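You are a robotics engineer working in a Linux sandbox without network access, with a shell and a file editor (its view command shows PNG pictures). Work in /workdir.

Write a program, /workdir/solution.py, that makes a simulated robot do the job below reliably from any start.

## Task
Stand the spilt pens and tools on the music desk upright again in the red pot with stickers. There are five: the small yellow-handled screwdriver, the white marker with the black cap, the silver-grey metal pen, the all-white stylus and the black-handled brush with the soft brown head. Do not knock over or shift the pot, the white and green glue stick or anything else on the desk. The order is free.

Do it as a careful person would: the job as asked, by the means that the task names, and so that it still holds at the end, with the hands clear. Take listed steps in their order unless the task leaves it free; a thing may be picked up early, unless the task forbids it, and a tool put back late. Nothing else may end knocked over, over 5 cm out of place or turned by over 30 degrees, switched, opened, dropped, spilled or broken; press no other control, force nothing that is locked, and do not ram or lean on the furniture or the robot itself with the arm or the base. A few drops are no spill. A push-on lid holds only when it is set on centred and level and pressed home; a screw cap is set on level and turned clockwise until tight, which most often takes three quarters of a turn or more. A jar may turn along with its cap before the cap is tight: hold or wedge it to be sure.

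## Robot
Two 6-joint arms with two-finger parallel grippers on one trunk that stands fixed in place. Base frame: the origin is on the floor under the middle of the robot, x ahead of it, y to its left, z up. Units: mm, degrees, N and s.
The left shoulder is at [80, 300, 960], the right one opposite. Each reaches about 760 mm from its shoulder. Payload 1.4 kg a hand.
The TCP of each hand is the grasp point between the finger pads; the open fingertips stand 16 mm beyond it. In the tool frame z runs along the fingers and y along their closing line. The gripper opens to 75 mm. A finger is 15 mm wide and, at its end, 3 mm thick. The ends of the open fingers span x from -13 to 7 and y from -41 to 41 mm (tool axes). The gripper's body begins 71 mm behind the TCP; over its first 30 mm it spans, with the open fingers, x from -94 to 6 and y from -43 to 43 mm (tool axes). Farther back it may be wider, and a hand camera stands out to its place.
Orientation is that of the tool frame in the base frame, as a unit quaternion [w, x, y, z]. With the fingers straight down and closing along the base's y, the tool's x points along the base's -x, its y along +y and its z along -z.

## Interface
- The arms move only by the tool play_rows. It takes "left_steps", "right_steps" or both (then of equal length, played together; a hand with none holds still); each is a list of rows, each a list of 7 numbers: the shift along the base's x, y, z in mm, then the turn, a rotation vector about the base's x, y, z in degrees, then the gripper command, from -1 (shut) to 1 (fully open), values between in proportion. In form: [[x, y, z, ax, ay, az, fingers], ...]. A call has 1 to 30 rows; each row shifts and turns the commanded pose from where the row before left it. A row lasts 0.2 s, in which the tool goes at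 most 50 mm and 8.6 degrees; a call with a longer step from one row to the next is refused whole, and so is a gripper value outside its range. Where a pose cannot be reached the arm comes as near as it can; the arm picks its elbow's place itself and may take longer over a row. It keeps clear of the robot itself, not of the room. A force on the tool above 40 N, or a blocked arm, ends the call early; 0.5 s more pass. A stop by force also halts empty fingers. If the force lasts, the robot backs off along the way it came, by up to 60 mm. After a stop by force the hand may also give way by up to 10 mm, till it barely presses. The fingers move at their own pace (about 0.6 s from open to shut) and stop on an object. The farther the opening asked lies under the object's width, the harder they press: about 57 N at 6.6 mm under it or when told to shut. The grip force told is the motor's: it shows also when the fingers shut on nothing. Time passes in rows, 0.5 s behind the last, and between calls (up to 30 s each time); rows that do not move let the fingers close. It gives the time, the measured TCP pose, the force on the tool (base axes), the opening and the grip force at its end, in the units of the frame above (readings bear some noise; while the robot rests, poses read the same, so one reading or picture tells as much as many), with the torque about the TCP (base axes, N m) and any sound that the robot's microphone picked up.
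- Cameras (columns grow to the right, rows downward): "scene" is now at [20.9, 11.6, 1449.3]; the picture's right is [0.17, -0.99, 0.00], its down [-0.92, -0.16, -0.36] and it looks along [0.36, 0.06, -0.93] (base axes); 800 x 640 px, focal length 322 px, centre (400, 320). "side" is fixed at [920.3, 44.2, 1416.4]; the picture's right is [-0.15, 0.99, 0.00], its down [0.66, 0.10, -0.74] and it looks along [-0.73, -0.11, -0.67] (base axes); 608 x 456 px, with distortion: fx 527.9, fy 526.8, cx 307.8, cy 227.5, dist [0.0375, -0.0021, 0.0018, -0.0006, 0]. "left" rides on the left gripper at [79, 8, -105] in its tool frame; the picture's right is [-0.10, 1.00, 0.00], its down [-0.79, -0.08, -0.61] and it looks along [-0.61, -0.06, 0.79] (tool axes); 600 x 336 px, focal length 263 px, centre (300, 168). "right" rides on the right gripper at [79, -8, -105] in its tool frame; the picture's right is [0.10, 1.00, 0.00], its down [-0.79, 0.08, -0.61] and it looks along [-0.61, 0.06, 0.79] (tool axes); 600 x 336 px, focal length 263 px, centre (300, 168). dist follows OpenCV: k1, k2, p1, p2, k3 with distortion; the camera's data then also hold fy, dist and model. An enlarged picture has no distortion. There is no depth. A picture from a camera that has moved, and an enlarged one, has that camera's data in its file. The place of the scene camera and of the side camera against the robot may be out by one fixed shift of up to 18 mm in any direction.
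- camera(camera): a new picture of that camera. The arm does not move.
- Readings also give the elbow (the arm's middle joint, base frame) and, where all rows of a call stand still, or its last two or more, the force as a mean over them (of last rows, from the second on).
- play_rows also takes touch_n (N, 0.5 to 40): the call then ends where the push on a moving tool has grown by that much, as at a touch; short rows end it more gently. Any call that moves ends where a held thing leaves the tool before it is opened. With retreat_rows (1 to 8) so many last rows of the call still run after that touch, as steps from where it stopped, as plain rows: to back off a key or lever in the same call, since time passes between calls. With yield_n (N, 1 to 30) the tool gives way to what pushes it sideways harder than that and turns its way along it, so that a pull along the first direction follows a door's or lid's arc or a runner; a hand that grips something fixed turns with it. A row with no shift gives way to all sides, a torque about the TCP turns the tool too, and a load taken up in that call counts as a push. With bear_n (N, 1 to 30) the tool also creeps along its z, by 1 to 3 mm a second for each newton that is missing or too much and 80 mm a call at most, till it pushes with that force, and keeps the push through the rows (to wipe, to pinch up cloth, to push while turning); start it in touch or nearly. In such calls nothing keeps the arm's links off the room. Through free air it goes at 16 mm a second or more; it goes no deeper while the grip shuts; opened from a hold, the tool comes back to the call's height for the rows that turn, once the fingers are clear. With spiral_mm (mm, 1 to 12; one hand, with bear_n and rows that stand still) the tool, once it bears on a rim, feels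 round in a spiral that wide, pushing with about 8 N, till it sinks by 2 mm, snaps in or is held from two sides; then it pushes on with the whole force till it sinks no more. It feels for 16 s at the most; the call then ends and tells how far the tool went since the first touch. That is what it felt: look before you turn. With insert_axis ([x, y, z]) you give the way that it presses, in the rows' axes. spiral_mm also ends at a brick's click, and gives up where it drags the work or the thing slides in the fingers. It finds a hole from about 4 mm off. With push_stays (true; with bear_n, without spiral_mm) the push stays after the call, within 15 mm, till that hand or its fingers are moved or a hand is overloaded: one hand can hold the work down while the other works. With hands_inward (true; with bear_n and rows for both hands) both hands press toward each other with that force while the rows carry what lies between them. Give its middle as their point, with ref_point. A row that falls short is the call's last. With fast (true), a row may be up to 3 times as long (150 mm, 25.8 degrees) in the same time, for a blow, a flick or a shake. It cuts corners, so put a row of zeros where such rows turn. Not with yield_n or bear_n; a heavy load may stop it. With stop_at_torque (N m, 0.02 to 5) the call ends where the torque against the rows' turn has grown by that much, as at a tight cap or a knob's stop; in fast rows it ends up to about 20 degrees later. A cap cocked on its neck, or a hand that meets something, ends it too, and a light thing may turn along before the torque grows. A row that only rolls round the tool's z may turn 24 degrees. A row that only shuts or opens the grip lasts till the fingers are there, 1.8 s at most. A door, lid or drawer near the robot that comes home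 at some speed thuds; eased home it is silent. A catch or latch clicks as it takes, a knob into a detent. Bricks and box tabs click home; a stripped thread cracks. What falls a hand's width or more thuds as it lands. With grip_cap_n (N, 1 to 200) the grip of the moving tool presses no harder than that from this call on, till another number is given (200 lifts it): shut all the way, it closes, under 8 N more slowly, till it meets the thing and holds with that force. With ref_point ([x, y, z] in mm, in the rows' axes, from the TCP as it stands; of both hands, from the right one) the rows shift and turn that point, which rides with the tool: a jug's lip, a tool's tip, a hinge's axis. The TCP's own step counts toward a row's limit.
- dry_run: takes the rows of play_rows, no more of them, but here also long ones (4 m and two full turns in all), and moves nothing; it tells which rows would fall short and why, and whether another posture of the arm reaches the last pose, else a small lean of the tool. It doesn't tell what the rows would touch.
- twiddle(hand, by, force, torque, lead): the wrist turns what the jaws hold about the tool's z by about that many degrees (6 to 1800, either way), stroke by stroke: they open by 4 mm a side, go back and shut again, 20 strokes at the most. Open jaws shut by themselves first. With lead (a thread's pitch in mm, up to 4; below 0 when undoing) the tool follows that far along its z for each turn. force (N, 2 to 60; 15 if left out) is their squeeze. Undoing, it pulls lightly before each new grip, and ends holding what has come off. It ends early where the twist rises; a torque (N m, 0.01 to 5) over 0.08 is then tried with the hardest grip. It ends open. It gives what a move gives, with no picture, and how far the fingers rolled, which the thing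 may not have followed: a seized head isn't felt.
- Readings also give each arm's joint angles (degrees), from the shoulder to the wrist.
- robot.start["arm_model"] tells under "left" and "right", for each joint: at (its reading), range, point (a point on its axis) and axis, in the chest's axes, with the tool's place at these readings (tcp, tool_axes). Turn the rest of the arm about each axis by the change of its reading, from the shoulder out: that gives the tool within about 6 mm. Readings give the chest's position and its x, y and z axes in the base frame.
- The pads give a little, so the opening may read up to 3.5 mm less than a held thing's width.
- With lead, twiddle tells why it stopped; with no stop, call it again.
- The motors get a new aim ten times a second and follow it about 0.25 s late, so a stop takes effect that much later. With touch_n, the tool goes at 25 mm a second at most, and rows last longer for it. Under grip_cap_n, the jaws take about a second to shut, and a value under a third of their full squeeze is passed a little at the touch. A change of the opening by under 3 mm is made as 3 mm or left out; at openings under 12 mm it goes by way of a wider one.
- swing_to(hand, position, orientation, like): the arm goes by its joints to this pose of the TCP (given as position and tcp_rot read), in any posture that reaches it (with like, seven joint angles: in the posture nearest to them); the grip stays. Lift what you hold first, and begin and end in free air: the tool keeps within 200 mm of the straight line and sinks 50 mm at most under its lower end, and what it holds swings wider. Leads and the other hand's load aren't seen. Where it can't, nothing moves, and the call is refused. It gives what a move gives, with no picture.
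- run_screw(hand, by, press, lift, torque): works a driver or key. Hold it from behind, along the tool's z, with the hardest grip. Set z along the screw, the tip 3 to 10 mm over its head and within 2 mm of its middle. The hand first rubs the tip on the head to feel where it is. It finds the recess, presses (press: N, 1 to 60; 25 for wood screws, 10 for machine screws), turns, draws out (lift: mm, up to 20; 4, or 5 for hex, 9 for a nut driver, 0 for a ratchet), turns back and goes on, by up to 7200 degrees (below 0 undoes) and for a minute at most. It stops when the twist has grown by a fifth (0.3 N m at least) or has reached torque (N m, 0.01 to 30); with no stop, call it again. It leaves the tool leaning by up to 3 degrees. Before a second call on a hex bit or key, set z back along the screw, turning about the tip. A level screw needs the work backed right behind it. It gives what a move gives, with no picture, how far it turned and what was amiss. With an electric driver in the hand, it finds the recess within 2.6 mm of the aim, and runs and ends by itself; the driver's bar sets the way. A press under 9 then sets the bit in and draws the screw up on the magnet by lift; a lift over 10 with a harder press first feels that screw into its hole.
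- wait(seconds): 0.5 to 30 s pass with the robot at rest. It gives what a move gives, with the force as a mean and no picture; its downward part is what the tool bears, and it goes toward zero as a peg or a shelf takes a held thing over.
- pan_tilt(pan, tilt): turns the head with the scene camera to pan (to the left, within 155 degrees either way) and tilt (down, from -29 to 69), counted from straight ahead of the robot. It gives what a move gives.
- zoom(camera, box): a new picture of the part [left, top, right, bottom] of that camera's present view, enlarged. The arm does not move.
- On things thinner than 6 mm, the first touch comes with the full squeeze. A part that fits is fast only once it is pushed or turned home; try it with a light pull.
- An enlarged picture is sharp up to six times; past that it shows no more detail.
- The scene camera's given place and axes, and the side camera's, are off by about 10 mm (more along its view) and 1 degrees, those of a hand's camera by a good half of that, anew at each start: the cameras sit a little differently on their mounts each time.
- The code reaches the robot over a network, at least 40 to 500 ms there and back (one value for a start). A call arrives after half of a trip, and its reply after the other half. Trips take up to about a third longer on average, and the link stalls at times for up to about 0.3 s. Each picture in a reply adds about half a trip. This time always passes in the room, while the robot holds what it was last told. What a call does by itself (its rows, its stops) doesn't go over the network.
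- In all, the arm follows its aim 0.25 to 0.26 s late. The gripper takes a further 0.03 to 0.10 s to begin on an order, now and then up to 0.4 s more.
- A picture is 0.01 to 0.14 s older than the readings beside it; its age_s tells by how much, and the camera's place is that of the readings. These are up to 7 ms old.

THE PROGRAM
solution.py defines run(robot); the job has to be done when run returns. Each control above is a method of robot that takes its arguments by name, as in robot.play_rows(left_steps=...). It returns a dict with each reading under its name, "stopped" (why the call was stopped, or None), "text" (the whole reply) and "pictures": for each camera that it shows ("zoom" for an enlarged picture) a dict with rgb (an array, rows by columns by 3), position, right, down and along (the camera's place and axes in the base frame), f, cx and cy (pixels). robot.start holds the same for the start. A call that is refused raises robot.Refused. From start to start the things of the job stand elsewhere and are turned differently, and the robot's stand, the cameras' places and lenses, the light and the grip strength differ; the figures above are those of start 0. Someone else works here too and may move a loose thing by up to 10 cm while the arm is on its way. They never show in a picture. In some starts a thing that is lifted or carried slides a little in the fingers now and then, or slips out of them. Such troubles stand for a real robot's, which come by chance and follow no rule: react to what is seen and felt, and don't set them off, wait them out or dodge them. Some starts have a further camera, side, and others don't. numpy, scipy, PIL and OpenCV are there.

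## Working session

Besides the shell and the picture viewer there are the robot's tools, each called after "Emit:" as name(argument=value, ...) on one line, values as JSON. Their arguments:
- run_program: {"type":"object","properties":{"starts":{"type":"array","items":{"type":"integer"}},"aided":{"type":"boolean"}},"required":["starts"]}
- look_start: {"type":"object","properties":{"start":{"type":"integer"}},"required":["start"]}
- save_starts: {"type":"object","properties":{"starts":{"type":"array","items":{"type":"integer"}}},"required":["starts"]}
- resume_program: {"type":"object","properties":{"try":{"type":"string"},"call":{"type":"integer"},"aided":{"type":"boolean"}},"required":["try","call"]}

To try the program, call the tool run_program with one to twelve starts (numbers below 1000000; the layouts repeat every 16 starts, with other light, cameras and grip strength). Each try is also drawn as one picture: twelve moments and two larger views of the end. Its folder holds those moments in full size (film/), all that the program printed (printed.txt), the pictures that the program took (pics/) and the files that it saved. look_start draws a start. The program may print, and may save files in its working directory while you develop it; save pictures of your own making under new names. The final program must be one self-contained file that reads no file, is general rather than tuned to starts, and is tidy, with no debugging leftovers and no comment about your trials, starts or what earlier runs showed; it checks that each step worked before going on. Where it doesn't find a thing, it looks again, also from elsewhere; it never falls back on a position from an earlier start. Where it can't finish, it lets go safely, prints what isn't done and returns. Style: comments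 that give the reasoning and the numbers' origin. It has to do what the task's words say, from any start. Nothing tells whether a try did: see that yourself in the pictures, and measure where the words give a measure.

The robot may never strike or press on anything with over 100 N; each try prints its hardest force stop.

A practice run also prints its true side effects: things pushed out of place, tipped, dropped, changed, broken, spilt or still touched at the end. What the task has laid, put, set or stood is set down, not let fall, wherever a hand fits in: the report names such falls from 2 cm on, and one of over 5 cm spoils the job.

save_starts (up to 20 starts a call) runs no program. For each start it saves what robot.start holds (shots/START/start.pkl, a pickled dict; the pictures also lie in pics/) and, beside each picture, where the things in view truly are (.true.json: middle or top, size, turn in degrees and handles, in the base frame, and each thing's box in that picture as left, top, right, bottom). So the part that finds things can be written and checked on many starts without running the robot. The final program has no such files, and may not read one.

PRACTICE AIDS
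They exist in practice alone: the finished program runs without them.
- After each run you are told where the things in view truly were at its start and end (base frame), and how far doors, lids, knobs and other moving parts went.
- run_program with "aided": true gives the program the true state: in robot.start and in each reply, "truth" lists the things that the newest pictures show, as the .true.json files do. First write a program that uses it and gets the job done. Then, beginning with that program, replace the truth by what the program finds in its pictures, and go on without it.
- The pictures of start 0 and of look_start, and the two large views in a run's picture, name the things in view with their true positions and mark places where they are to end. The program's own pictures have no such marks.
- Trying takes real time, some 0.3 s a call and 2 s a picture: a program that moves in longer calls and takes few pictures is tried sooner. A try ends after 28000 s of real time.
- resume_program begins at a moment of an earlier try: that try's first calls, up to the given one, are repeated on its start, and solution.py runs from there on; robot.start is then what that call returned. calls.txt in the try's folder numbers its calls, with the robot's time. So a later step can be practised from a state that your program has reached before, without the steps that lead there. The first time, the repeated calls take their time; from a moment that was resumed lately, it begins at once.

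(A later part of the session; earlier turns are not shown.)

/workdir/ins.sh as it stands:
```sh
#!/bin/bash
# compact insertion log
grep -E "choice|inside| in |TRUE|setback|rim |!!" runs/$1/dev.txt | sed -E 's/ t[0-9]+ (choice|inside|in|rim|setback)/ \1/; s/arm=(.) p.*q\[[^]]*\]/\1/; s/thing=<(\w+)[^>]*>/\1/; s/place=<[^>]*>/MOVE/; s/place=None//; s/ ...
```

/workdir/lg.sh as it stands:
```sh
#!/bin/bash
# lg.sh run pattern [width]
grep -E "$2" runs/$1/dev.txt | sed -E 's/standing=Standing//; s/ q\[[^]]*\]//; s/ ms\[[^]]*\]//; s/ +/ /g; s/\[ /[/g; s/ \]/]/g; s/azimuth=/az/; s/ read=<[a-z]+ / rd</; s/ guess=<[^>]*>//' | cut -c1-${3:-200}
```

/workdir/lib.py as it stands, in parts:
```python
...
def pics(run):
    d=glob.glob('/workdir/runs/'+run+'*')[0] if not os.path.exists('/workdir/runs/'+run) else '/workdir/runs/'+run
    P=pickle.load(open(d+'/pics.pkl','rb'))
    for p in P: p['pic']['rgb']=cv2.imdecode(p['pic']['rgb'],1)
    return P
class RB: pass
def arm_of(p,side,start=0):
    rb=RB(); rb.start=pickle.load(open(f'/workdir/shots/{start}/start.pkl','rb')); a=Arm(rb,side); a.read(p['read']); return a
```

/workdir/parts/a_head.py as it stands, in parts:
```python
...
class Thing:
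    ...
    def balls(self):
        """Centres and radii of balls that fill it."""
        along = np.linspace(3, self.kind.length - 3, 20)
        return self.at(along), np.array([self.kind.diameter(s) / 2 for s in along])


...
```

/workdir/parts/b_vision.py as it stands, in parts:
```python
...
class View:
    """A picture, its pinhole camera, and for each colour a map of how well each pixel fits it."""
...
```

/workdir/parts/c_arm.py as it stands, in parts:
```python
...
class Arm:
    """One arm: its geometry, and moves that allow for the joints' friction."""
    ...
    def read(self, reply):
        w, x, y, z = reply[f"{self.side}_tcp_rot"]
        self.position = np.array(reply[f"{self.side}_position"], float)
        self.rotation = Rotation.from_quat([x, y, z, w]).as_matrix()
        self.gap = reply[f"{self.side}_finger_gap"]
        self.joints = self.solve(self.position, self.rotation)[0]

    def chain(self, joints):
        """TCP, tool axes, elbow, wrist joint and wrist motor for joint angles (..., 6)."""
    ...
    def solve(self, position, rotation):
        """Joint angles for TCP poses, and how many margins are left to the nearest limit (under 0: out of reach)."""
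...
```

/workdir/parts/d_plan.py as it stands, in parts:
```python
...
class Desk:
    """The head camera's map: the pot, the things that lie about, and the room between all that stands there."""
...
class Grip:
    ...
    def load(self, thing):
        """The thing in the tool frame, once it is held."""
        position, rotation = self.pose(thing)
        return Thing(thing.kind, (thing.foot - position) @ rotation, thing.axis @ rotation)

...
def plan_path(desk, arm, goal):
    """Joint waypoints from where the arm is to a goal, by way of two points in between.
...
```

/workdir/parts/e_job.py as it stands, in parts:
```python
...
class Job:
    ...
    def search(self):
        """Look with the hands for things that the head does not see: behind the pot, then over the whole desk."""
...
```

View /workdir/runs/015_start3/film.png

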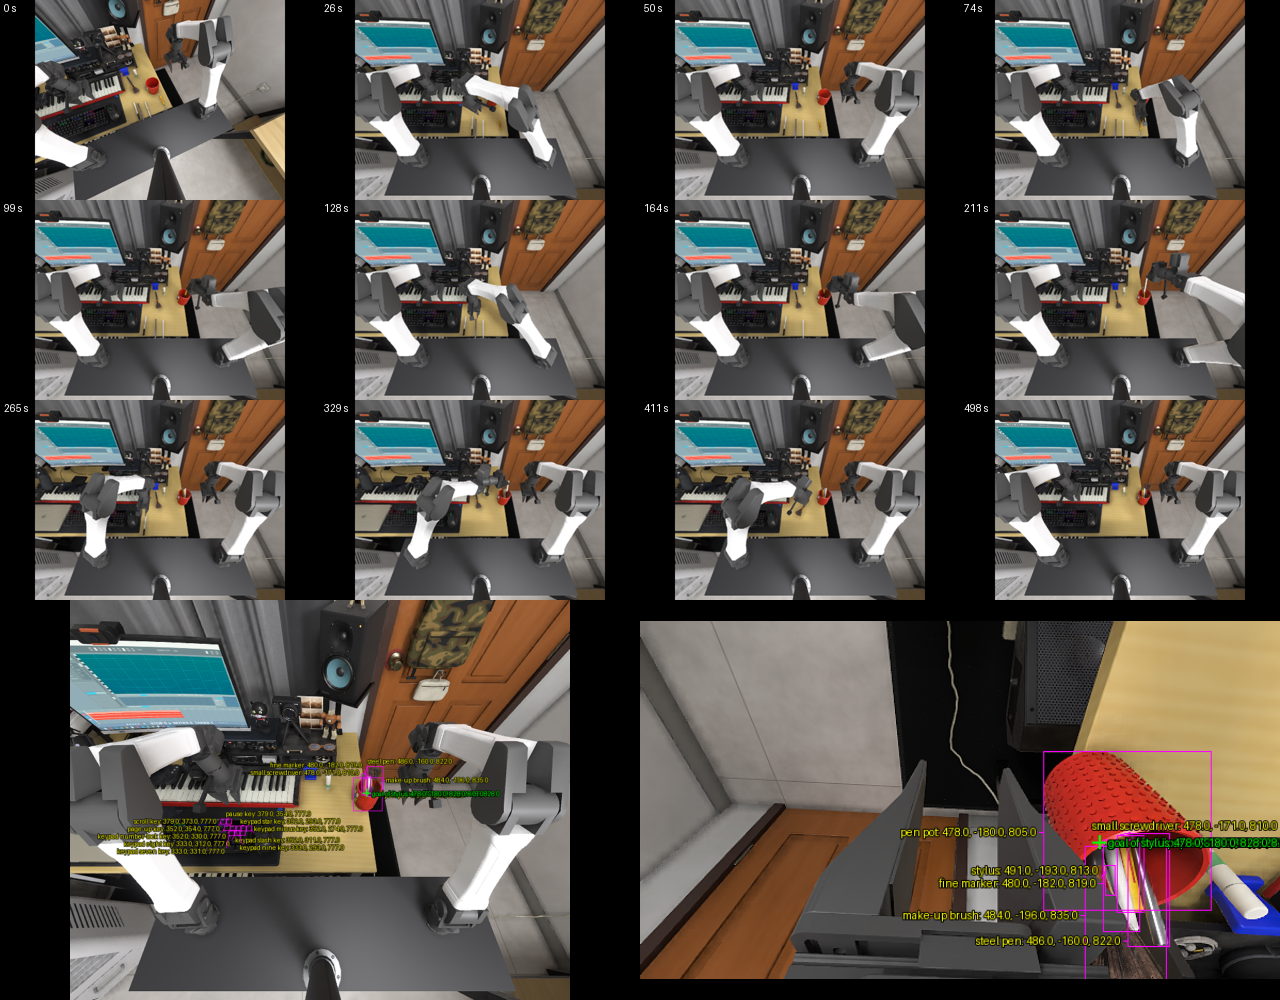

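```bash
cd /workdir && head -40 runs/015_start3/dev.txt | cut -c1-230; head -30 runs/015_start3/calls.txt | cut -c1-150
```

```text
  TRUE POT 381,-112
#3 t2 glue  best=[549.9 -35.2] fit=0.90
#3 t2 survey d001 desk=pot[ 376.8 -118.1] glue[549.9 -35.2   0. ] marke[264.  56.]b-1(0.98) stylu[239. -22.]b180(0.93) brush[488.  26.]b-170(0.93) screw[ 237. -147.]b-0(0.87) metal[241.  31.]b180(0.76)
#4 t2 plans  plans=[[screwdriver, None, -inf]]
#4 t2 plans  plans=[[screwdriver, None, -inf], [screwdriver, None, -inf]]
#4 t2 plans  plans=[[screwdriver, None, -inf], [screwdriver, None, -inf], [marker, <r f0 at123 a10 r0 p6>, 0.98], [stylus, <r f1 at119 a10 r8 p10>, 0.94], [metal pen, <r f1 at126 a10 r0 p6>, 0.95]]
#4 t2 choice  thing=<marke foot[194.2  57.1 756. ] b-0.6 z0.00> grip=<r f0 at123 a10 r0 p6> place=None merit=0.98
  TRUE POT 461,-92
#7 t19 camera  best=[3.5 2. ] fit=0.96
#7 t19 bearings d002 arm=r p[298.5  21.  908.3] gap0.0 ms[0. 0.] q[54. 41. 66. 73. -0. -6.] shift=[-1.7 -3.5 -1. ]
#7 t19 shifts  shifts=[[-7.3 25.6  0. ], [ 3.7 38.7  0. ]]
#10 t29 hover d003 arm=r p[319.   90.4 838.1] gap23.0 ms[-1.8 32.2] q[50. 67. 36. 82.  8. 49.] thing=<marke foot[193.5  68.1 756. ] b3.3 z0.00> guess=<marke foot[192.4  89.2 756. ] b-0.6 z0.00> score=1.00
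#13 t33 sight d004 arm=r p[315.6  74.6 795.1] gap23.0 ms[-0.9 19.4] q[49. 67. 46. 75.  7. 45.] thing=<marke foot[193.3  67.3 756. ] b2.5 z0.00> guess=<marke foot[193.5  68.1 756. ] b3.3 z0.00> score=1.00
#15 t34 sight d005 arm=r p[315.3  70.6 780.8] gap23.0 ms[-0.9 19.4] q[49. 67. 49. 71.  7. 46.] thing=<marke foot[195.6  63.8 756. ] b4.0 z0.00> guess=<marke foot[193.3  67.3 756. ] b2.5 z0.00> score=1.00
#16 t36 down  lag=6.58 height=4.00 arm=r p[323.   77.1 776.6] gap23.0 ms[-0.9 19.4] q[49. 68. 47. 71.  7. 44.]
#18 t37 sight d006 arm=r p[322.8  79.  777.7] gap23.0 ms[-0.9 19.4] q[49. 69. 46. 71.  7. 44.] thing=<marke foot[198.6  67.6 767.7] b0.7 z0.00> guess=<marke foot[195.6  63.8 767.7] b4.0 z0.00> score=1.00
  !! play_rows stopped in row 2 (right hand): the held thing left the tool; the commanded pose is now the measured one []
#19 t40 setback  trouble=the right arm stopped: stopped in row 2 (right hand): the held thing left the tool; the commanded pose is now the measured one arm=r p[324.8  81.7 786.2] gap0.0 ms[-0.9 19.4] q[49. 68. 46. 71.  8. 44.]
  TRUE POT 478,-180
#24 t50 glue  best=[549.9 -35.2] fit=0.92
#24 t50 survey d007 desk=pot[ 474.1 -190.6] glue[549.9 -35.2   0. ] marke[264. 110.]b-3(0.99) stylu[239. -22.]b180(0.93) brush[488.  25.]b-170(0.93) screw[ 237. -147.]b0(0.87) metal[241.  31.]b-180(0.78)
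#25 t50 plans  plans=[[screwdriver, <r f0 at116 a10 r0 p10>, 1.18]]
#25 t50 choice  thing=<screw foot[ 172.1 -146.7  756. ] b0.1 z0.00> grip=<r f0 at116 a10 r0 p10> place=None merit=1.18
#28 t62 hover d008 arm=r p[ 284.3 -127.2  838.7] gap31.0 ms[-0.9 19.4] q[ 30.  26. 108.  54.   5.  30.] thing=<screw foot[ 172.4 -133.3  756. ] b2.9 z0.00> guess=<screw foot[ 171.3 -127.3  756. ] b0.1 z0.00> score=0.97
#31 t65 sight d009 arm=r p[ 288.5 -128.3  794.3] gap31.0 ms[ 0.1 19.1] q[ 30.  33. 109.  47.   4.  27.] thing=<screw foot[ 172.  -136.7  756. ] b2.7 z0.00> guess=<screw foot[ 172.4 -133.3  756. ] b2.9 z0.00> score=0.96
#33 t67 sight d010 arm=r p[ 288.2 -130.9  780.7] gap31.0 ms[ 0.1 19.1] q[ 30.  35. 111.  44.   4.  27.] thing=<screw foot[ 172.5 -138.3  756. ] b2.5 z0.00> guess=<screw foot[ 172.  -136.7  756. ] b2.7 z0.00> score=0.96
#34 t69 down  lag=-0.92 height=4.00 arm=r p[ 288.9 -134.7  769.1] gap31.0 ms[ 0.1 19.1] q[ 29.  36. 111.  41.   4.  26.]
#35 t70 down  lag=0.98 height=0.00 arm=r p[ 290.  -133.7  767. ] gap31.0 ms[ 0.1 19.1] q[ 29.  37. 111.  41.   4.  26.]
#36 t71 down  lag=4.58 height=-4.00 arm=r p[ 290.  -133.   766.6] gap31.0 ms[ 0.1 19.1] q[ 29.  37. 111.  41.   5.  26.]
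#38 t72 sight d011 arm=r p[ 290.  -134.2  767.6] gap31.0 ms[ 0.1 19.1] q[ 29.  36. 111.  41.   4.  26.] thing=<screw foot[ 172.3 -140.8  757.6] b4.5 z0.00> guess=<screw foot[ 172.5 -138.3  757.6] b2.5 z0.00> score=0.94
#39 t74 gripped  arm=r p[ 290.7 -133.4  767.5] gap10.6 ms[ 0.1 19.1] q[ 29.  36. 111.  41.   4.  26.] desk_z=1.58
#40 t76 lifted  arm=r p[ 292.9 -133.5  838.7] gap10.6 ms[ 0.1 19.1] q[ 29.  27. 107.  54.   4.  26.] at=117.95
  TRUE screw 11,10 t18 f896
#42 t82 held  best=[-10.7  17.1  -2.1] fit=0.94
#42 t82 over d012 arm=r p[ 489.9 -175.6 1027.1] gap10.6 ms[ 0.1 19.1] q[ 13.  -4. 122.  -4.   9.   2.] thing=<screw foot[ 464.8 -173.2  903.8] b-3.5 z0.98> score=0.94 pot=[ 478.3 -189.3    0. ] standing=Standing(place=0, azimuth=2
  TRUE screw 39,-5 t18 f896
#44 t84 held  best=[-10.7  17.7  -2.6] fit=0.96
#44 t84 over d013 arm=r p[ 517.7 -192.7 1026.8] gap10.6 ms[ 0.1 19.1] q[  9.   1. 117.  -4.  12.   0.] thing=<screw foot[ 493.7 -189.3  903.3] b-4.6 z0.98> score=0.96 pot=[ 478.8 -189.4    0. ] standing=Standing(place=0, azimuth=2
#46 t89 down  lag=-0.05 height=106.63 arm=r p[ 507.3 -193.1  990.1] gap10.6 ms[ 0.1 19.1] q[  9.   2. 125. -13.  12.   0.]
#47 t90 down  lag=-2.00 height=98.17 arm=r p[ 505.7 -191.6  979.7] gap10.6 ms[ 0.1 19.1] q[ 10.   2. 127. -15.  11.   0.]
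1 1.5 s pan_tilt
2 1.8 s camera
3 2.4 s zoom
4 9.4 s zoom
5 13.2 s play_rows
6 19.0 s play_rows
7 19.3 s camera
8 25.8 s play_rows
9 29.2 s play_rows
10 29.6 s camera
11 31.0 s play_rows
12 32.6 s play_rows
13 33.0 s camera
14 34.3 s play_rows
15 34.6 s camera
16 36.3 s play_rows
17 37.4 s play_rows
18 37.7 s camera
19 39.5 s play_rows
20 40.9 s wait
21 42.3 s play_rows
22 44.1 s play_rows
23 49.7 s play_rows
24 50.1 s zoom
25 56.6 s zoom
26 58.4 s play_rows
27 62.1 s play_rows
28 62.4 s camera
29 63.9 s play_rows
30 65.3 s play_rows
```

```bash
cd /workdir && ./lg.sh 015_start2 "choice|hover|sight|camera|bearings|shifts|setback|gripped" 200 | head -50; python3 mont.py 015_start2 11 13 14 15 16 25 27 28 30 31 -w 500 -n 3
```

```text
#4 t1 choice thing=<screw foot[317.5 -30.6 756.] b0.5 z0.00> grip=<r f0 at116 a0 r0 p10> place=None merit=0.93
#7 t15 camera best=[-2. 3.5] fit=0.89
#7 t15 bearings d002 arm=r p[321.2 81.7 910.9] gap0.0 shift=[-3. 2. -1.8]
#7 t15 shifts shifts=[[-43.2 4.5 0.], [-41.7 -10.6 0.], [-33.7 2.9 0.], [-54.8 10.1 0.], [-37.9 3.9 0.]]
#10 t24 hover d003 arm=r p[389.6 -27.5 835.3] gap31.9 thing=<screw foot[276.9 -20.4 756.] b-5.2 z0.00> score=1.00
#13 t27 sight d004 arm=r p[391.2 -30.9 796.8] gap31.9 thing=<screw foot[276.1 -23.8 756.] b-4.4 z0.00> score=0.96
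#15 t28 sight d005 arm=r p[389.2 -32.7 782.6] gap31.9 thing=<screw foot[276.3 -25.9 756.] b-3.6 z0.00> score=0.96
#20 t32 sight d006 arm=r p[390.7 -32.6 768.6] gap31.9 thing=<screw foot[276.2 -26.8 758.6] b-3.4 z0.00> score=0.96
#21 t33 gripped arm=r p[390.5 -32.3 768.6] gap10.7 desk_z=2.60
#48 t68 choice thing=<stylu foot[312.3 94.9 754.5] b0.5 z0.00> grip=<l f0 at119 a10 r8 p10> place=None merit=1.18
#51 t80 camera best=[-9.5 6.9] fit=0.67
#51 t80 bearings d013 arm=l p[440.2 140.7 909.2] gap0.0 shift=[-5.9 9.5 -3.6]
#51 t80 shifts shifts=[[-31.5 -10.4 0.], [-3.8 58.3 0.]]
#54 t88 hover d014 arm=l p[414.9 121.4 835.9] gap29.0 thing=<stylu foot[267.7 121.7 754.5] b4.7 z0.00> score=0.63
#57 t91 sight d015 arm=l p[385.1 133.8 795.7] gap29.0 thing=<stylu foot[265. 121.8 754.5] b6.5 z0.00> score=0.62
#59 t92 sight d016 arm=l p[384.2 137.4 782.] gap29.0 thing=<stylu foot[258.9 120.6 754.5] b6.7 z0.00> score=0.60
#64 t96 sight d017 arm=l p[379.2 136.2 769.9] gap29.0 thing=<stylu foot[249.7 120.2 758.5] b6.4 z0.00> score=0.46
#65 t98 gripped arm=l p[380.3 135.3 769.6] gap8.1 desk_z=3.98
#98 t141 choice thing=<marke foot[331.2 176.5 756.] b0.3 z0.00> grip=<l f0 at123 a10 r0 p10> place=None merit=1.24
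#101 t151 hover d025 arm=l p[410.5 213.7 837.6] gap31.3 thing=<marke foot[304.9 249.4 756.] b-8.4 z0.00> score=0.07
#101 t151 setback trouble=it is not where it was arm=l p[410.5 213.7 837.6] gap31.3
#107 t157 choice thing=<stylu foot[447.2 96.3 754.5] b-179.5 z0.00> grip=<l f1 at119 a10 r0 p10> place=None merit=1.20
#110 t167 camera best=[-9.1 6.6] fit=0.67
#110 t167 bearings d027 arm=l p[440.5 140.9 910.8] gap0.0 shift=[-5.7 9.1 -3.5]
#110 t167 shifts shifts=[[-31.7 -10.7 0.], [-3.9 59.1 0.]]
#113 t174 hover d028 arm=l p[414.2 121. 837.6] gap29.0 thing=<stylu foot[316.1 162.8 754.5] b-8.8 z0.00> score=0.22
#113 t174 setback trouble=it is not where it was arm=l p[414.2 121. 837.6] gap29.0
#119 t180 choice thing=<marke foot[330.9 176.3 756.] b0.6 z0.00> grip=<l f0 at123 a10 r0 p10> place=None merit=0.94
#122 t190 camera best=[-9.3 6.5] fit=0.66
#122 t190 bearings d030 arm=l p[440.8 141.2 909.8] gap0.0 shift=[-5.5 9.3 -3.4]
#122 t190 shifts shifts=[[-32. -10.2 0.], [-4. 59.4 0.]]
#125 t197 hover d031 arm=l p[437.1 201. 837.2] gap31.0 thing=<marke foot[330. 174.3 756.] b4.4 z0.00> score=0.00
#125 t197 setback trouble=it is not where it was arm=l p[437.1 201. 837.2] gap31.0
#131 t204 choice thing=<marke foot[331.1 176.2 756.] b0.6 z0.00> grip=<r f1 at123 a10 r0 p10> place=None merit=0.91
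#134 t217 hover d033 arm=r p[307. 175.5 838.2] gap31.6 thing=<marke foot[427.1 165.6 756.] b177.8 z0.00> score=0.94
#137 t219 sight d034 arm=r p[303.6 169.7 796.9] gap31.6 thing=<marke foot[427.8 162.7 756.] b177.9 z0.00> score=0.89
#139 t220 sight d035 arm=r p[305. 167.6 782.] gap31.6 thing=<marke foot[430.7 160.1 756.] b177.7 z0.00> score=0.88
#144 t224 sight d036 arm=r p[306.4 167.8 768.1] gap31.6 thing=<marke foot[432. 161.8 758.1] b179.5 z0.00> score=0.89
#145 t226 gripped arm=r p[307.3 168.9 768.1] gap10.7 desk_z=2.08
#173 t265 choice thing=<stylu foot[447.4 96.1 754.5] b-179.5 z0.00> grip=<r f1 at119 a-10 r-8 p10> place=None merit=0.94
#176 t276 hover d043 arm=r p[384.6 87.9 836.] gap28.7 thing=<stylu foot[273.7 102.3 754.5] b-2.9 z0.00> score=1.00
#179 t279 sight d044 arm=r p[389.2 94.1 795.9] gap28.7 thing=<stylu foot[275.8 99.7 754.5] b-3.3 z0.00> score=1.00
#181 t280 sight d045 arm=r p[390.8 90.9 781.8] gap28.7 thing=<stylu foot[277.9 96.6 754.5] b-2.9 z0.00> score=1.00
#185 t283 sight d046 arm=r p[393.4 92.3 773.6] gap28.7 thing=<stylu foot[271.8 96.9 762.5] b-3.2 z0.00> score=1.00
#186 t284 gripped arm=r p[396.3 93. 774.5] gap7.2 desk_z=8.02
#228 t333 choice thing=<brush foot[529.2 222.3 762.] b-79.7 z0.00> grip=<l f0 at112 a-10 r0 p10> place=None merit=0.63
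#231 t343 camera best=[-9.3 6.4] fit=0.95
#231 t343 bearings d054 arm=l p[480.5 140.2 911.] gap0.0 shift=[-5.4 9.3 -3.3]
#231 t343 shifts shifts=[[-31.7 -13.7 0.]]
#234 t351 hover d055 arm=l p[518. 101.3 837.6] gap51.9 thing=<brush foot[483.3 194.5 762.] b-78.2 z0.00> score=0.65
```

View /workdir/v.png

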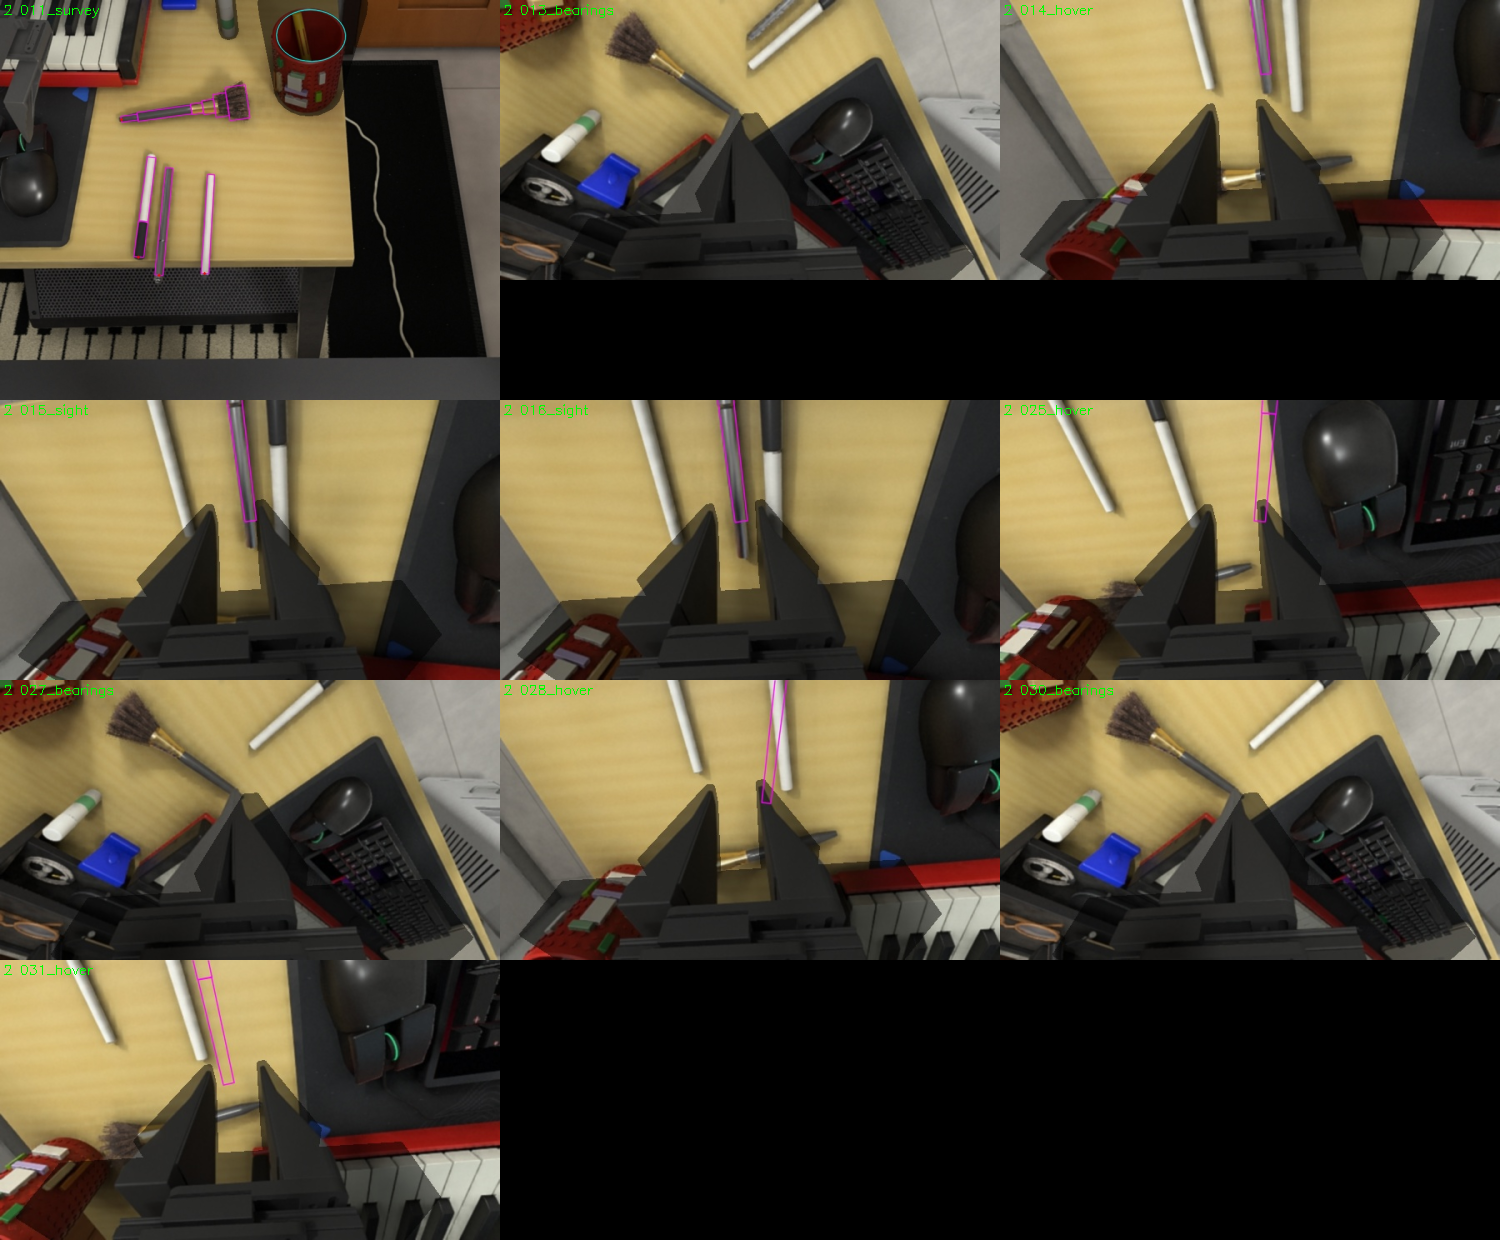

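```bash
cd /workdir && cat lib.py; ls runs/015_start3/film runs/015_start3 | head -50; cat > t17.py <<'E'
exec(open('lib.py').read())
np.set_printoptions(precision=0,suppress=True,linewidth=170)
P=pics('015_start3')
rb=RB(); rb.start=pickle.load(open(f'shots/3/start.pkl','rb'))
arm=Arm(rb,'right')
p=[q for q in P if q['n']==3][0]
desk=Desk(View(p['pic']),set(),False)
goal=arm.solve(np.array([300.,20,910]),arm_of([q for q in P if q['n']==7][0],'right').rotation)[0]
w=plan_path(desk,arm,goal)
for j in w:
    c,r=arm.balls(j,0.)
    d=np.hypot(np.maximum(np.hypot(c[:,0]-381,c[:,1]+112)-44,0),np.maximum(c[:,2]-860,0))-r
    print(j,arm.chain(j)[0],d.min().round(),d.argmin())
E
python3 t17.py
```

```text
import pickle,json,glob,time,sys,os
exec(''.join(open(f'/workdir/parts/{p}.py').read() for p in ('a_head','b_vision','c_arm','d_plan','e_job')))
np.set_printoptions(precision=1,suppress=True,linewidth=170)
def note(*a,**k): pass
def pics(run):
    d=glob.glob('/workdir/runs/'+run+'*')[0] if not os.path.exists('/workdir/runs/'+run) else '/workdir/runs/'+run
    P=pickle.load(open(d+'/pics.pkl','rb'))
    for p in P: p['pic']['rgb']=cv2.imdecode(p['pic']['rgb'],1)
    return P
class RB: pass
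def arm_of(p,side,start=0):
    rb=RB(); rb.start=pickle.load(open(f'/workdir/shots/{start}/start.pkl','rb')); a=Arm(rb,side); a.read(p['read']); return a
runs/015_start3:
calls.txt
d001_survey.jpg
d002_bearings.jpg
d003_hover.jpg
d004_sight.jpg
d005_sight.jpg
d006_sight.jpg
d007_survey.jpg
d008_hover.jpg
d009_sight.jpg
d010_sight.jpg
d011_sight.jpg
d012_over.jpg
d013_over.jpg
d014_rim.jpg
d015_in.jpg
d016_survey.jpg
d017_added.jpg
d018_hover.jpg
d019_sight.jpg
d020_sight.jpg
d021_sight.jpg
d022_over.jpg
d023_over.jpg
d024_rim.jpg
d025_in.jpg
d026_survey.jpg
d027_added.jpg
d028_hover.jpg
d029_sight.jpg
d030_sight.jpg
d031_sight.jpg
d032_over.jpg
d033_over.jpg
d034_rim.jpg
d035_in.jpg
d036_survey.jpg
d037_added.jpg
d038_bearings.jpg
d039_hover.jpg
d040_sight.jpg
d041_sight.jpg
d042_sight.jpg
d043_sight.jpg
d044_over.jpg
d045_over.jpg
d046_in.jpg
d047_rim.jpg
d048_in.jpg
[ 6. 27. 90. 65.  0. -1.] [ 389. -265.  897.] 109.0 3
[12. 28. 88. 70.  1. -2.] [ 376. -230.  909.] 78.0 3
[18. 28. 85. 75.  2. -2.] [ 358. -198.  922.] 62.0 3
[25. 28. 82. 80.  2. -3.] [ 337. -168.  936.] 65.0 3
[30. 31. 77. 81.  3. -4.] [ 338. -136.  936.] 60.0 2
[34. 34. 73. 82.  4. -5.] [ 335. -104.  935.] 59.0 2
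[39. 37. 68. 83.  5. -6.] [327. -71. 933.] 62.0 2
[44. 40. 64. 84.  5. -7.] [316. -38. 932.] 78.0 0
[47. 40. 64. 81.  4. -7.] [313. -24. 926.] 82.0 0
[49. 40. 64. 79.  3. -7.] [309. -10. 920.] 90.0 0
[51. 41. 65. 76.  1. -6.] [305.   5. 915.] 100.0 0
[54. 41. 65. 74. -0. -6.] [300.  20. 910.] 112.0 0
```

```bash
cd /workdir && sed -n '/#149 .*choice/,/#229/p' runs/015_start3/dev.txt | sed -E 's/ ms\[[^]]*\]//; s/ +/ /g; s/standing=Standing//; s/ read=.*//' | tail -n +12 | cut -c1-200 | head -70; python3 mont.py 015_start3 3 4 5 6 44 45 46 47 48 49 50 51 -w 400 -n 4
```

```text
#167 t277 sight d043 arm=l p[324.5 116.9 769. ] gap23.0 q[-32. 46. 94. 53. 2. -28.] thing=<marke foot[199.7 126.3 759.1] b-4.5 z0.00> guess=<marke foot[202.3 126.8 759.1] b-4.3 z0.00> score=1.00
#168 t279 gripped arm=l p[324.4 116.8 769. ] gap9.4 q[-32. 46. 94. 53. 2. -28.] desk_z=3.08
#169 t282 lifted arm=l p[324. 117. 839.2] gap9.4 q[-32. 38. 90. 65. 2. -28.] at=124.29
 TRUE marke 1,16 t7 f911
#171 t288 held best=[10.2 14.1 -0.8] fit=0.99
#171 t288 over d044 arm=l p[ 485.6 -165.6 1033.9] gap9.4 q[-40. 38. 69. 3. -30. 5.] thing=<marke foot[ 477.8 -169.6 904. ] b-31.6 z0.99> score=0.99 pot=[ 475.3 -190.1 0. ] (place=3, azimuth=-70, lean=
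 TRUE marke 11,8 t7 f912
#173 t290 held best=[14. 12.5 0.9] fit=0.96
#173 t290 over d045 arm=l p[ 492.5 -175.4 1035. ] gap9.4 q[-41. 41. 65. 4. -29. 4.] thing=<marke foot[ 488. -179. 905.5] b-35.9 z0.99> score=0.96 pot=[ 475.4 -190.2 0. ] (place=3, azimuth=-70, lean=9.
#175 t294 down lag=2.90 height=109.20 arm=l p[ 485.9 -175.7 1001.6] gap9.4 q[-41. 41. 73. -4. -29. 4.]
#176 t295 down lag=6.39 height=100.51 arm=l p[ 485.6 -176.2 996.4] gap9.4 q[-41. 41. 74. -6. -29. 4.]
 TRUE marke 6,6 t6 f879
#178 t296 in d046 arm=l p[ 486.7 -177. 1000.6] gap9.4 q[-41. 41. 73. -5. -29. 4.] short=117.10 place=3 touched=True
#181 t301 down lag=-0.79 height=106.33 arm=l p[ 478.2 -173.7 994.7] gap9.4 q[-41. 39. 78. -10. -30. 1.]
#182 t302 down lag=0.12 height=97.92 arm=l p[ 476.2 -173.6 987.2] gap9.4 q[-41. 39. 80. -12. -30. 1.]
#183 t304 down lag=2.93 height=89.51 arm=l p[ 475.9 -173.3 981.6] gap9.4 q[-41. 40. 82. -14. -30. 1.]
#184 t305 down lag=1.83 height=81.10 arm=l p[ 474.9 -174.1 972.1] gap9.4 q[-41. 40. 83. -16. -30. 1.]
#185 t306 down lag=1.64 height=72.69 arm=l p[ 473.7 -173.1 963.5] gap9.4 q[-41. 40. 84. -18. -29. 1.]
#186 t307 down lag=1.65 height=64.28 arm=l p[ 472.1 -173. 955.1] gap9.4 q[-42. 41. 86. -20. -29. 1.]
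#187 t308 down lag=1.96 height=55.88 arm=l p[ 471.3 -172.1 947. ] gap9.4 q[-42. 41. 87. -21. -29. 1.]
#188 t310 down lag=2.87 height=47.47 arm=l p[ 469.5 -171.6 939.5] gap9.4 q[-42. 42. 88. -23. -29. 1.]
#189 t311 down lag=1.08 height=39.06 arm=l p[ 468.3 -171.1 929.3] gap9.4 q[-42. 43. 89. -25. -29. 1.]
#190 t312 down lag=2.79 height=30.65 arm=l p[ 467.9 -170.9 922.6] gap9.4 q[-42. 43. 89. -25. -29. 1.]
#191 t314 down lag=2.59 height=22.24 arm=l p[ 465.6 -170.1 914. ] gap9.4 q[-42. 44. 91. -27. -29. 1.]
 TRUE marke -17,12 t7 f791
#192 t314 rim d047 coarse=[0.5 0.1 0.9] best=[ 3.7 0.6 -0.1 -2. 2.4] fit=0.89
#192 t314 inside error=[ 5.9 -4.7 -28.6] sag=-0.47 arm=l p[ 465.6 -170.1 914. ] gap9.4 q[-42. 44. 91. -27. -29. 1.] touched=False
#193 t316 down lag=4.66 height=21.48 arm=l p[ 475.3 -175.9 911.5] gap9.4 q[-42. 46. 87. -27. -29. 1.]
 TRUE marke -8,4 t6 f790; pen 11,13 t28 f753
#195 t317 in d048 arm=l p[ 475. -176.9 913.1] gap9.4 q[-42. 46. 87. -27. -29. 1.] short=33.74 place=1 touched=True
#198 t324 down lag=2.95 height=111.20 arm=l p[ 493.7 -182.1 996.8] gap9.4 q[-40. 42. 80. -24. -31. -4.]
#199 t326 down lag=1.01 height=102.64 arm=l p[ 493. -182.4 986.3] gap9.4 q[-40. 43. 81. -25. -31. -4.]
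#200 t327 down lag=1.66 height=94.09 arm=l p[ 491.5 -182.4 978.4] gap9.4 q[-40. 44. 82. -27. -30. -4.]
#201 t328 down lag=1.71 height=85.54 arm=l p[ 491.3 -184.1 969.9] gap9.4 q[-41. 45. 83. -28. -30. -4.]
#202 t329 down lag=1.17 height=76.98 arm=l p[ 489.6 -184.2 960.8] gap9.4 q[-41. 45. 84. -30. -30. -4.]
#203 t330 down lag=2.12 height=68.43 arm=l p[ 489.3 -184.6 953.2] gap9.4 q[-41. 46. 84. -31. -30. -4.]
#204 t332 down lag=1.18 height=59.88 arm=l p[ 487.5 -184.9 943.7] gap9.4 q[-41. 47. 85. -33. -30. -4.]
#205 t333 down lag=3.53 height=51.32 arm=l p[ 485.6 -187. 937.5] gap9.4 q[-41. 47. 86. -34. -30. -4.]
#206 t334 down lag=4.78 height=42.77 arm=l p[ 484.8 -188.2 930.2] gap9.4 q[-41. 48. 86. -36. -30. -5.]
 TRUE screw 1,-1 t33 f750; marke 3,-11 t7 f808; pen 10,16 t28 f753; stylu 7,-10 t31 f752
#208 t335 in d049 arm=l p[ 485.5 -187.6 931.3] gap9.4 q[-41. 48. 86. -36. -30. -5.] short=54.65 place=4 touched=True
#211 t342 down lag=-0.80 height=110.46 arm=l p[ 487.9 -182.3 993.5] gap9.4 q[-41. 42. 79. -19. -30. -3.]
#212 t343 down lag=3.19 height=101.97 arm=l p[ 486.7 -182.7 989. ] gap9.4 q[-41. 42. 80. -20. -30. -3.]
#213 t344 down lag=2.79 height=93.47 arm=l p[ 485.4 -182.6 980.1] gap9.4 q[-41. 42. 81. -22. -30. -3.]
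#214 t346 down lag=2.29 height=84.97 arm=l p[ 484. -182.3 971.1] gap9.4 q[-41. 43. 83. -23. -30. -3.]
#215 t347 down lag=2.29 height=76.48 arm=l p[ 482.6 -182.6 962.6] gap9.4 q[-41. 43. 84. -25. -30. -3.]
#216 t348 down lag=2.48 height=67.98 arm=l p[ 480.3 -184.8 954.3] gap9.4 q[-42. 44. 84. -27. -30. -3.]
#217 t349 down lag=1.88 height=59.48 arm=l p[ 479.6 -184.3 945.2] gap9.4 q[-42. 45. 85. -28. -29. -3.]
#218 t351 down lag=2.98 height=50.98 arm=l p[ 477.8 -183.5 937.8] gap9.4 q[-42. 45. 87. -30. -29. -3.]
#219 t352 down lag=3.28 height=42.49 arm=l p[ 477.6 -186. 929.6] gap9.4 q[-42. 46. 87. -31. -29. -3.]
#220 t353 down lag=3.47 height=33.99 arm=l p[ 475.6 -185.2 921.3] gap9.4 q[-42. 47. 88. -33. -29. -3.]
#221 t354 down lag=3.17 height=25.49 arm=l p[ 474.7 -185.2 912.5] gap9.4 q[-42. 48. 88. -34. -29. -3.]
#222 t356 down lag=6.07 height=16.99 arm=l p[ 472.8 -187.2 906.9] gap9.4 q[-42. 49. 88. -35. -29. -3.]
 TRUE marke -11,-7 t7 f783; stylu 8,-12 t31 f752
#224 t357 in d050 arm=l p[ 472.4 -186.5 906. ] gap9.4 q[-42. 49. 89. -35. -29. -3.] short=28.16 place=2 touched=True
 TRUE screw 0,2 t33 f750; marke 1,-9 t25 f753
#229 t368 glue best=[549.9 -35.3] fit=0.92
```

View /workdir/v.png

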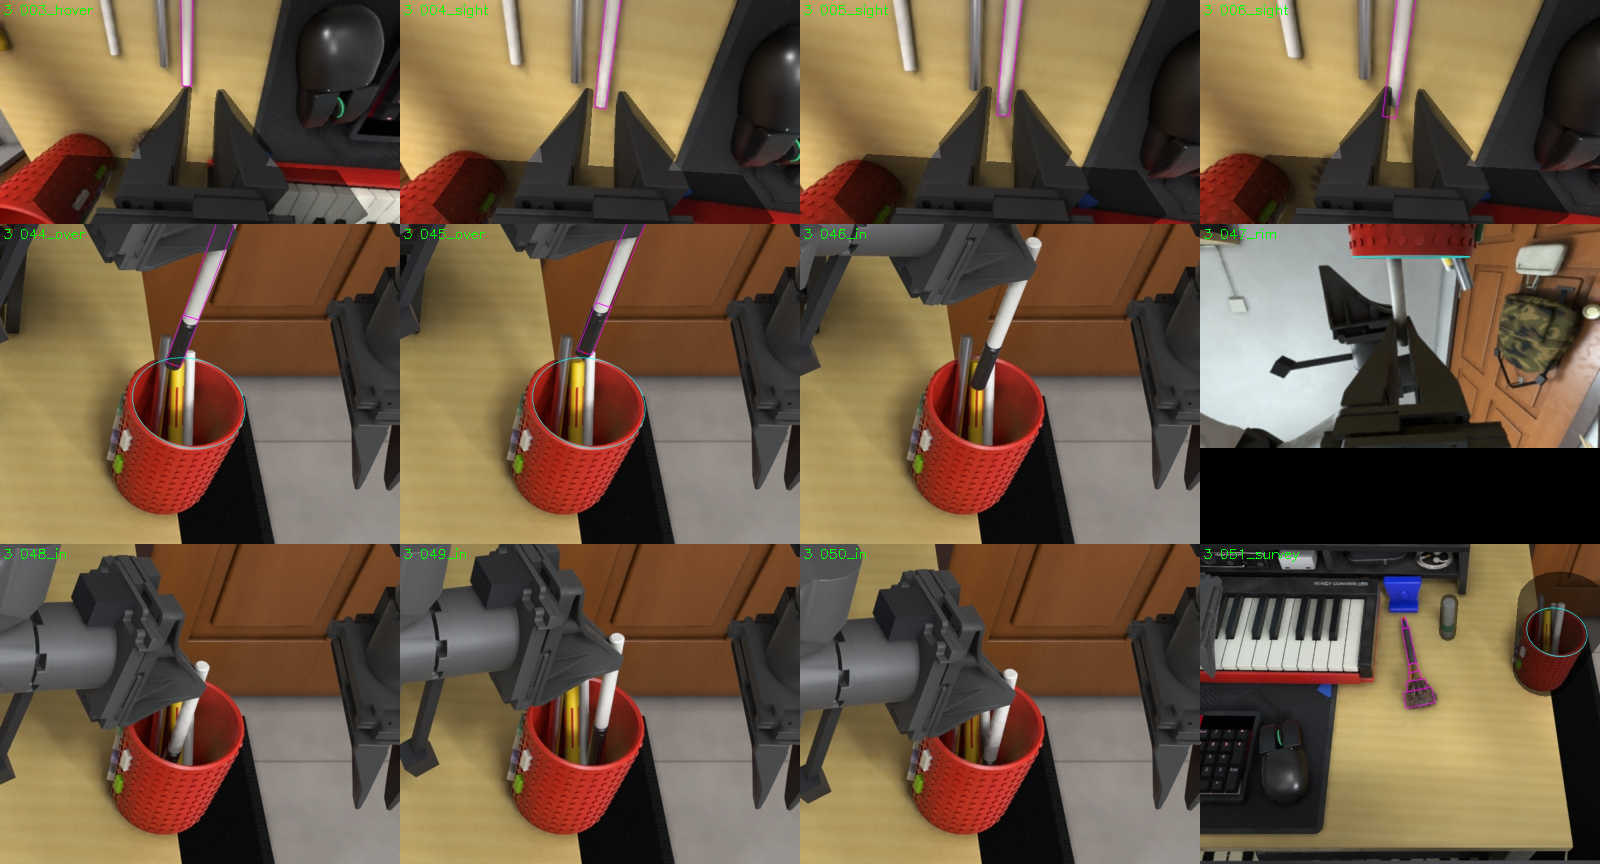

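```bash
cd /workdir && cat > t18.py <<'E'
import glob,re,numpy as np
for f in sorted(glob.glob('runs/*/dev.txt')):
    prev=None; ch=None; out=[]
    for l in open(f):
        if ' choice ' in l:
            m=re.search(r'thing=<(\w+)',l); ch=m.group(1) if m else None
        if ' survey ' in l and 'desk=' in l:
            cur={k:np.array([float(x) for x in v.split()[:2]]) for k,v in re.findall(r'(\w+)\[([^\]]*)\]',l.split('desk=')[1])}
            if prev:
                for k in cur:
                    if k in prev and np.linalg.norm(cur[k]-prev[k])>12: out.append(f"{k}{'*' if k==ch else ''}({ch}) {prev[k].round()}->{cur[k].round()}")
            prev=cur
    print(f[5:-8],'; '.join(o.replace('. ',' ').replace('.]',']') for o in out))
E
python3 t18.py | cut -c1-330; ./ins.sh 015_start4 900;  ./ins.sh 015_start0 500
```

```text
007_start0 
008_start0 
009_start0 
010_start0 brush*(brush) [464  53]->[652 -17]
010_start1 glue(screw) [ 676 -118]->[212  28]; metal(screw) [503 147]->[626 -75]; screw*(screw) [376  20]->[508 140]; brush(screw) [550  90]->[563  85]
010_start3 pot(marke) [ 377 -118]->[ 394 -112]; pot(metal) [ 394 -112]->[ 408 -107]; pot(stylu) [ 419 -104]->[430 -97]; brush*(brush) [487  26]->[356  38]; brush*(brush) [357  37]->[194 107]; metal(brush) [625 -62]->[606 -60]; metal(brush) [606 -60]->[626 -62]
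011_start3 
012_start3 metal*(metal) [242  31]->[303 -47]
012_start5 brush*(brush) [478  74]->[399  -6]; brush*(brush) [398   0]->[379   6]; brush*(brush) [380   6]->[359  22]; pot(brush) [ 604 -103]->[626 -88]
012_start8 
013_start3 
014_start1 screw*(screw) [374  23]->[398 -42]; marke*(marke) [535 149]->[456  43]; brush*(brush) [577 -20]->[502 -19]
014_start3 stylu*(stylu) [239 -22]->[239  27]; brush*(brush) [487  25]->[354  39]
014_start5 brush*(brush) [479  74]->[381  -4]
014_start8 brush*(brush) [407 -17]->[333   4]
015_start0 
015_start2 
015_start3 pot(marke) [ 377 -118]->[ 474 -191]; marke*(marke) [264  56]->[264 110]; brush*(brush) [488  26]->[415 -30]
015_start4 screw*(screw) [ 293 -112]->[408 -21]; stylu*(stylu) [296  11]->[347 -14]; brush*(brush) [492  51]->[432  66]
 POT 462,-98 |
#4 choice screw <r f0 at58 a0 r8 p10> MOVE merit=0.94 |
#31 choice screw <l f0 at116 a20 r0 p10> merit=1.12 | screw 9,-4 t14 f909 | screw 21,-5 t14 f910 | screw -4,0 t14 f797 |#65 rim d015 best=[-5.7 -0.5 0.5 -1.5 -0.2] fit=0.79 |#65 inside error=[-14.1 14.6 -29.4] sag=5.95 l  | screw -16,14 t13 f772 |#70 in d016 l short=9.12 place=0  | screw -2,-2 t32 f751 |
#76 choice stylu <r f1 at119 a10 r-8 p10> merit=1.20 |#82 setback trouble=it is no longer under the fingers r |
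#88 choice stylu <l f1 at119 a10 r8 p10> merit=0.98 | !! play_rows stopped in row 8 (left hand): the held thing left the tool; the commanded pose is now the measured one [] |#102 setback trouble=the left arm stopped: stopped in row 8 (left hand): the held thing left the tool; the commanded pose is now the measured one l |
#108 choice marke <l f0 at123 a10 r0 p6> merit=0.91 | marke 5,-1 t14 f900 | marke 29,-8 t14 f901 | screw -7,-6 t32 f750; marke 2,6 t13 f780 |#141 rim d034 best=[-1.4 -1.4 -0.5 -1.4 0.2] fit=0.65 |#141 inside error=[-15.4 11.3 -27.5] sag=2.49 l  | POT 458,-95; screw -7,-9 t31 f751; marke -8,14 t13 f755 |#146 in d035 l short=8.43 place=1  | marke 5,-5 t32 f753 |
#152 choice metal <l f1 at126 a20 r0 p10> merit=1.24 | pen 6,2 t13 f895 | pen 32,-4 t13 f900 | POT 459,-96; screw -12,-13 t29 f751; marke 9,-1 t32 f753; pen 6,-5 t12 f778 |#184 rim d044 best=[4.4 0.1 -1.4 -0.8 2.] fit=0.65 |#184 inside error=[-17.6 4.6 -21.5] sag=4.10 l  | screw -24,-12 t23 f751; pen -11,2 t12 f758 |#188 in d045 l short=7.77 place=2  | screw -9,-12 t30 f751; marke 11,2 t31 f753; pen 3,3 t22 f753 |
#194 choice stylu <l f1 at119 a10 r8 p10> merit=0.71 | stylu 8,-6 t14 f897 | stylu 30,-14 t13 f901 | marke 17,6 t29 f753; pen 6,-2 t26 f753; stylu 11,1 t13 f794 |#225 rim d054 best=[-4. -2. -0.2 -1.9 3.1] fit=0.65 |#225 inside error=[-11.9 13.5 -38.2] sag=2.45 l touched=True |#226 in d055 l short=44.16 place=3 touched=True | stylu -8,13 t13 f758 |#242 in d056 l short=7.12 place=1  | stylu -1,10 t23 f752 |
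#248 choice brush <l f0 at94 a-10 r0 p10> MOVE merit=0.81 |
#275 choice brush <l f0 at112 a20 r-8 p10> merit=0.94 | brush 11,11 t8 f897 | brush 36,5 t7 f899 | brush 35,6 t6 f875; pen 5,-4 t26 f753 |#301 in d073 l short=129.08 place=4 touched=True | brush 32,1 t10 f877; stylu -4,9 t22 f752 |#306 in d074 l short=130.76 place=2 touched=True | brush 34,-2 t12 f877; stylu -3,11 t22 f752 |#311 in d075 l short=129.91 place=0 touched=True | brush 37,-7 t18 f876; stylu 0,14 t24 f752 |#316 in d076 l short=128.30 place=3 touched=True |#317 setback trouble=it does not go down to the pot's floor l | stylu 5,12 t31 f751 |
#327 choice brush <l f0 at112 a20 r-8 p10> merit=0.64 | brush 16,1 t2 f900 | brush 10,19 t3 f897 | brush 32,13 t2 f900 | brush 6,5 t2 f789; pen 7,3 t27 f753 |#362 rim d087 best=[0.3 1.1 -2.1 -1.7 -1.2] fit=0.62 |#362 inside error=[-13.8 -4.3 -32.8] sag=4.61 l  | brush -9,1 t3 f755; screw -21,-13 t24 f751; pen 6,5 t29 f753 |#367 in d088 l short=4.81 place=4  | brush 6,-9 t26 f750; screw -15,-13 t28 f751; pen 6,7 t32 f753; stylu 2,19 t29 f752 |

 POT 535,-97 |
#4 choice screw <r f0 at116 a10 r0 p10> merit=1.08 | screw -7,-9 t16 f916 | screw 18,-2 t15 f918 | screw -12,-1 t15 f807 |#38 rim d009 best=[2.3 0.3 1.1 -0.6 0.8] fit=0.84 |#38 inside error=[3.5 -2.6 -46.6] sag=-8.42 r  | screw -9,-5 t16 f761 |#45 in d010 r short=6.11 place=0  | screw 1,-3 t33 f750 |
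#51 choice stylu <l f0 at119 a20 r0 p10> merit=1.21 | stylu -16,4 t9 f915 | stylu -6,-6 t9 f914 | stylu -19,7 t9 f792 |#84 rim d020 best=[-3.1 0.3 0.3 -3.3 -0.4] fit=0.77 |#84 inside error=[-2.5 7.1 -34.4] sag=-7.65 l  | POT 534,-97; stylu -20,12 t8 f762 |#89 in d021 l short=9.33 place=1  | screw 5,-11 t31 f751; stylu -5,-8 t32 f752 |
#95 choice metal <l f0 at126 a10 r0 p6> merit=0.89 | pen -5,7 t12 f899 | pen 29,-6 t12 f900 | screw 8,-14 t30 f751; pen 4,-8 t12 f778; stylu -14,-12 t29 f752 |#127 rim d030 best=[-1. 1.3 0. -3.6 -2.8] fit=0.92 |#127 inside error=[-13.6 0.3 -19.6] sag=-6.92 l  | pen -9,-7 t12 f759; stylu -23,-9 t24 f752 |#131 in d031 l short=6.48 place=2  | pen 3,-11 t27 f753; stylu -14,-10 t30 f752 |
#137 choice marke <l f0 at123 a-10 r0 p10> merit=0.97 | marke -4,-12 t15 f902 | marke 33,-17 t15 f899 | marke 7,2 t15 f779 |#169 rim d040 best=[-7.4 3.2 -1.3 -2.7 -2.9] fit=0.57 |#169 inside error=[-4. 4.6 -17.6] sag=-2.37 l  | marke 2,7 t15 f761 |#172 in d041 l short=5.12 place=3  | marke 6,2 t19 f754 |
#178 choice brush <r f0 at112 a20 r8 p10> merit=0.96 | brush 15,16 t11 f897 | brush 33,-4 t19 f899 | brush 32,-6 t20 f895 | brush 16,-20 t20 f794; marke 13,10 t20 f753; pen 3,-7 t27 f753 |#212 rim d053 best=[1.7 1.1 -1.6 0.3 1.8] fit=0.68 |#212 inside error=[-17.6 2.4 -37.2] sag=-5.65 r  | brush -3,-19 t20 f759; stylu -20,-9 t27 f752 |#218 in d054 r short=8.00 place=4  | brush 5,-21 t23 f748; screw 13,-17 t27 f751; marke 18,15 t23 f753; pen 3,0 t27 f753; stylu -18,-10 t28 f752 |
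```

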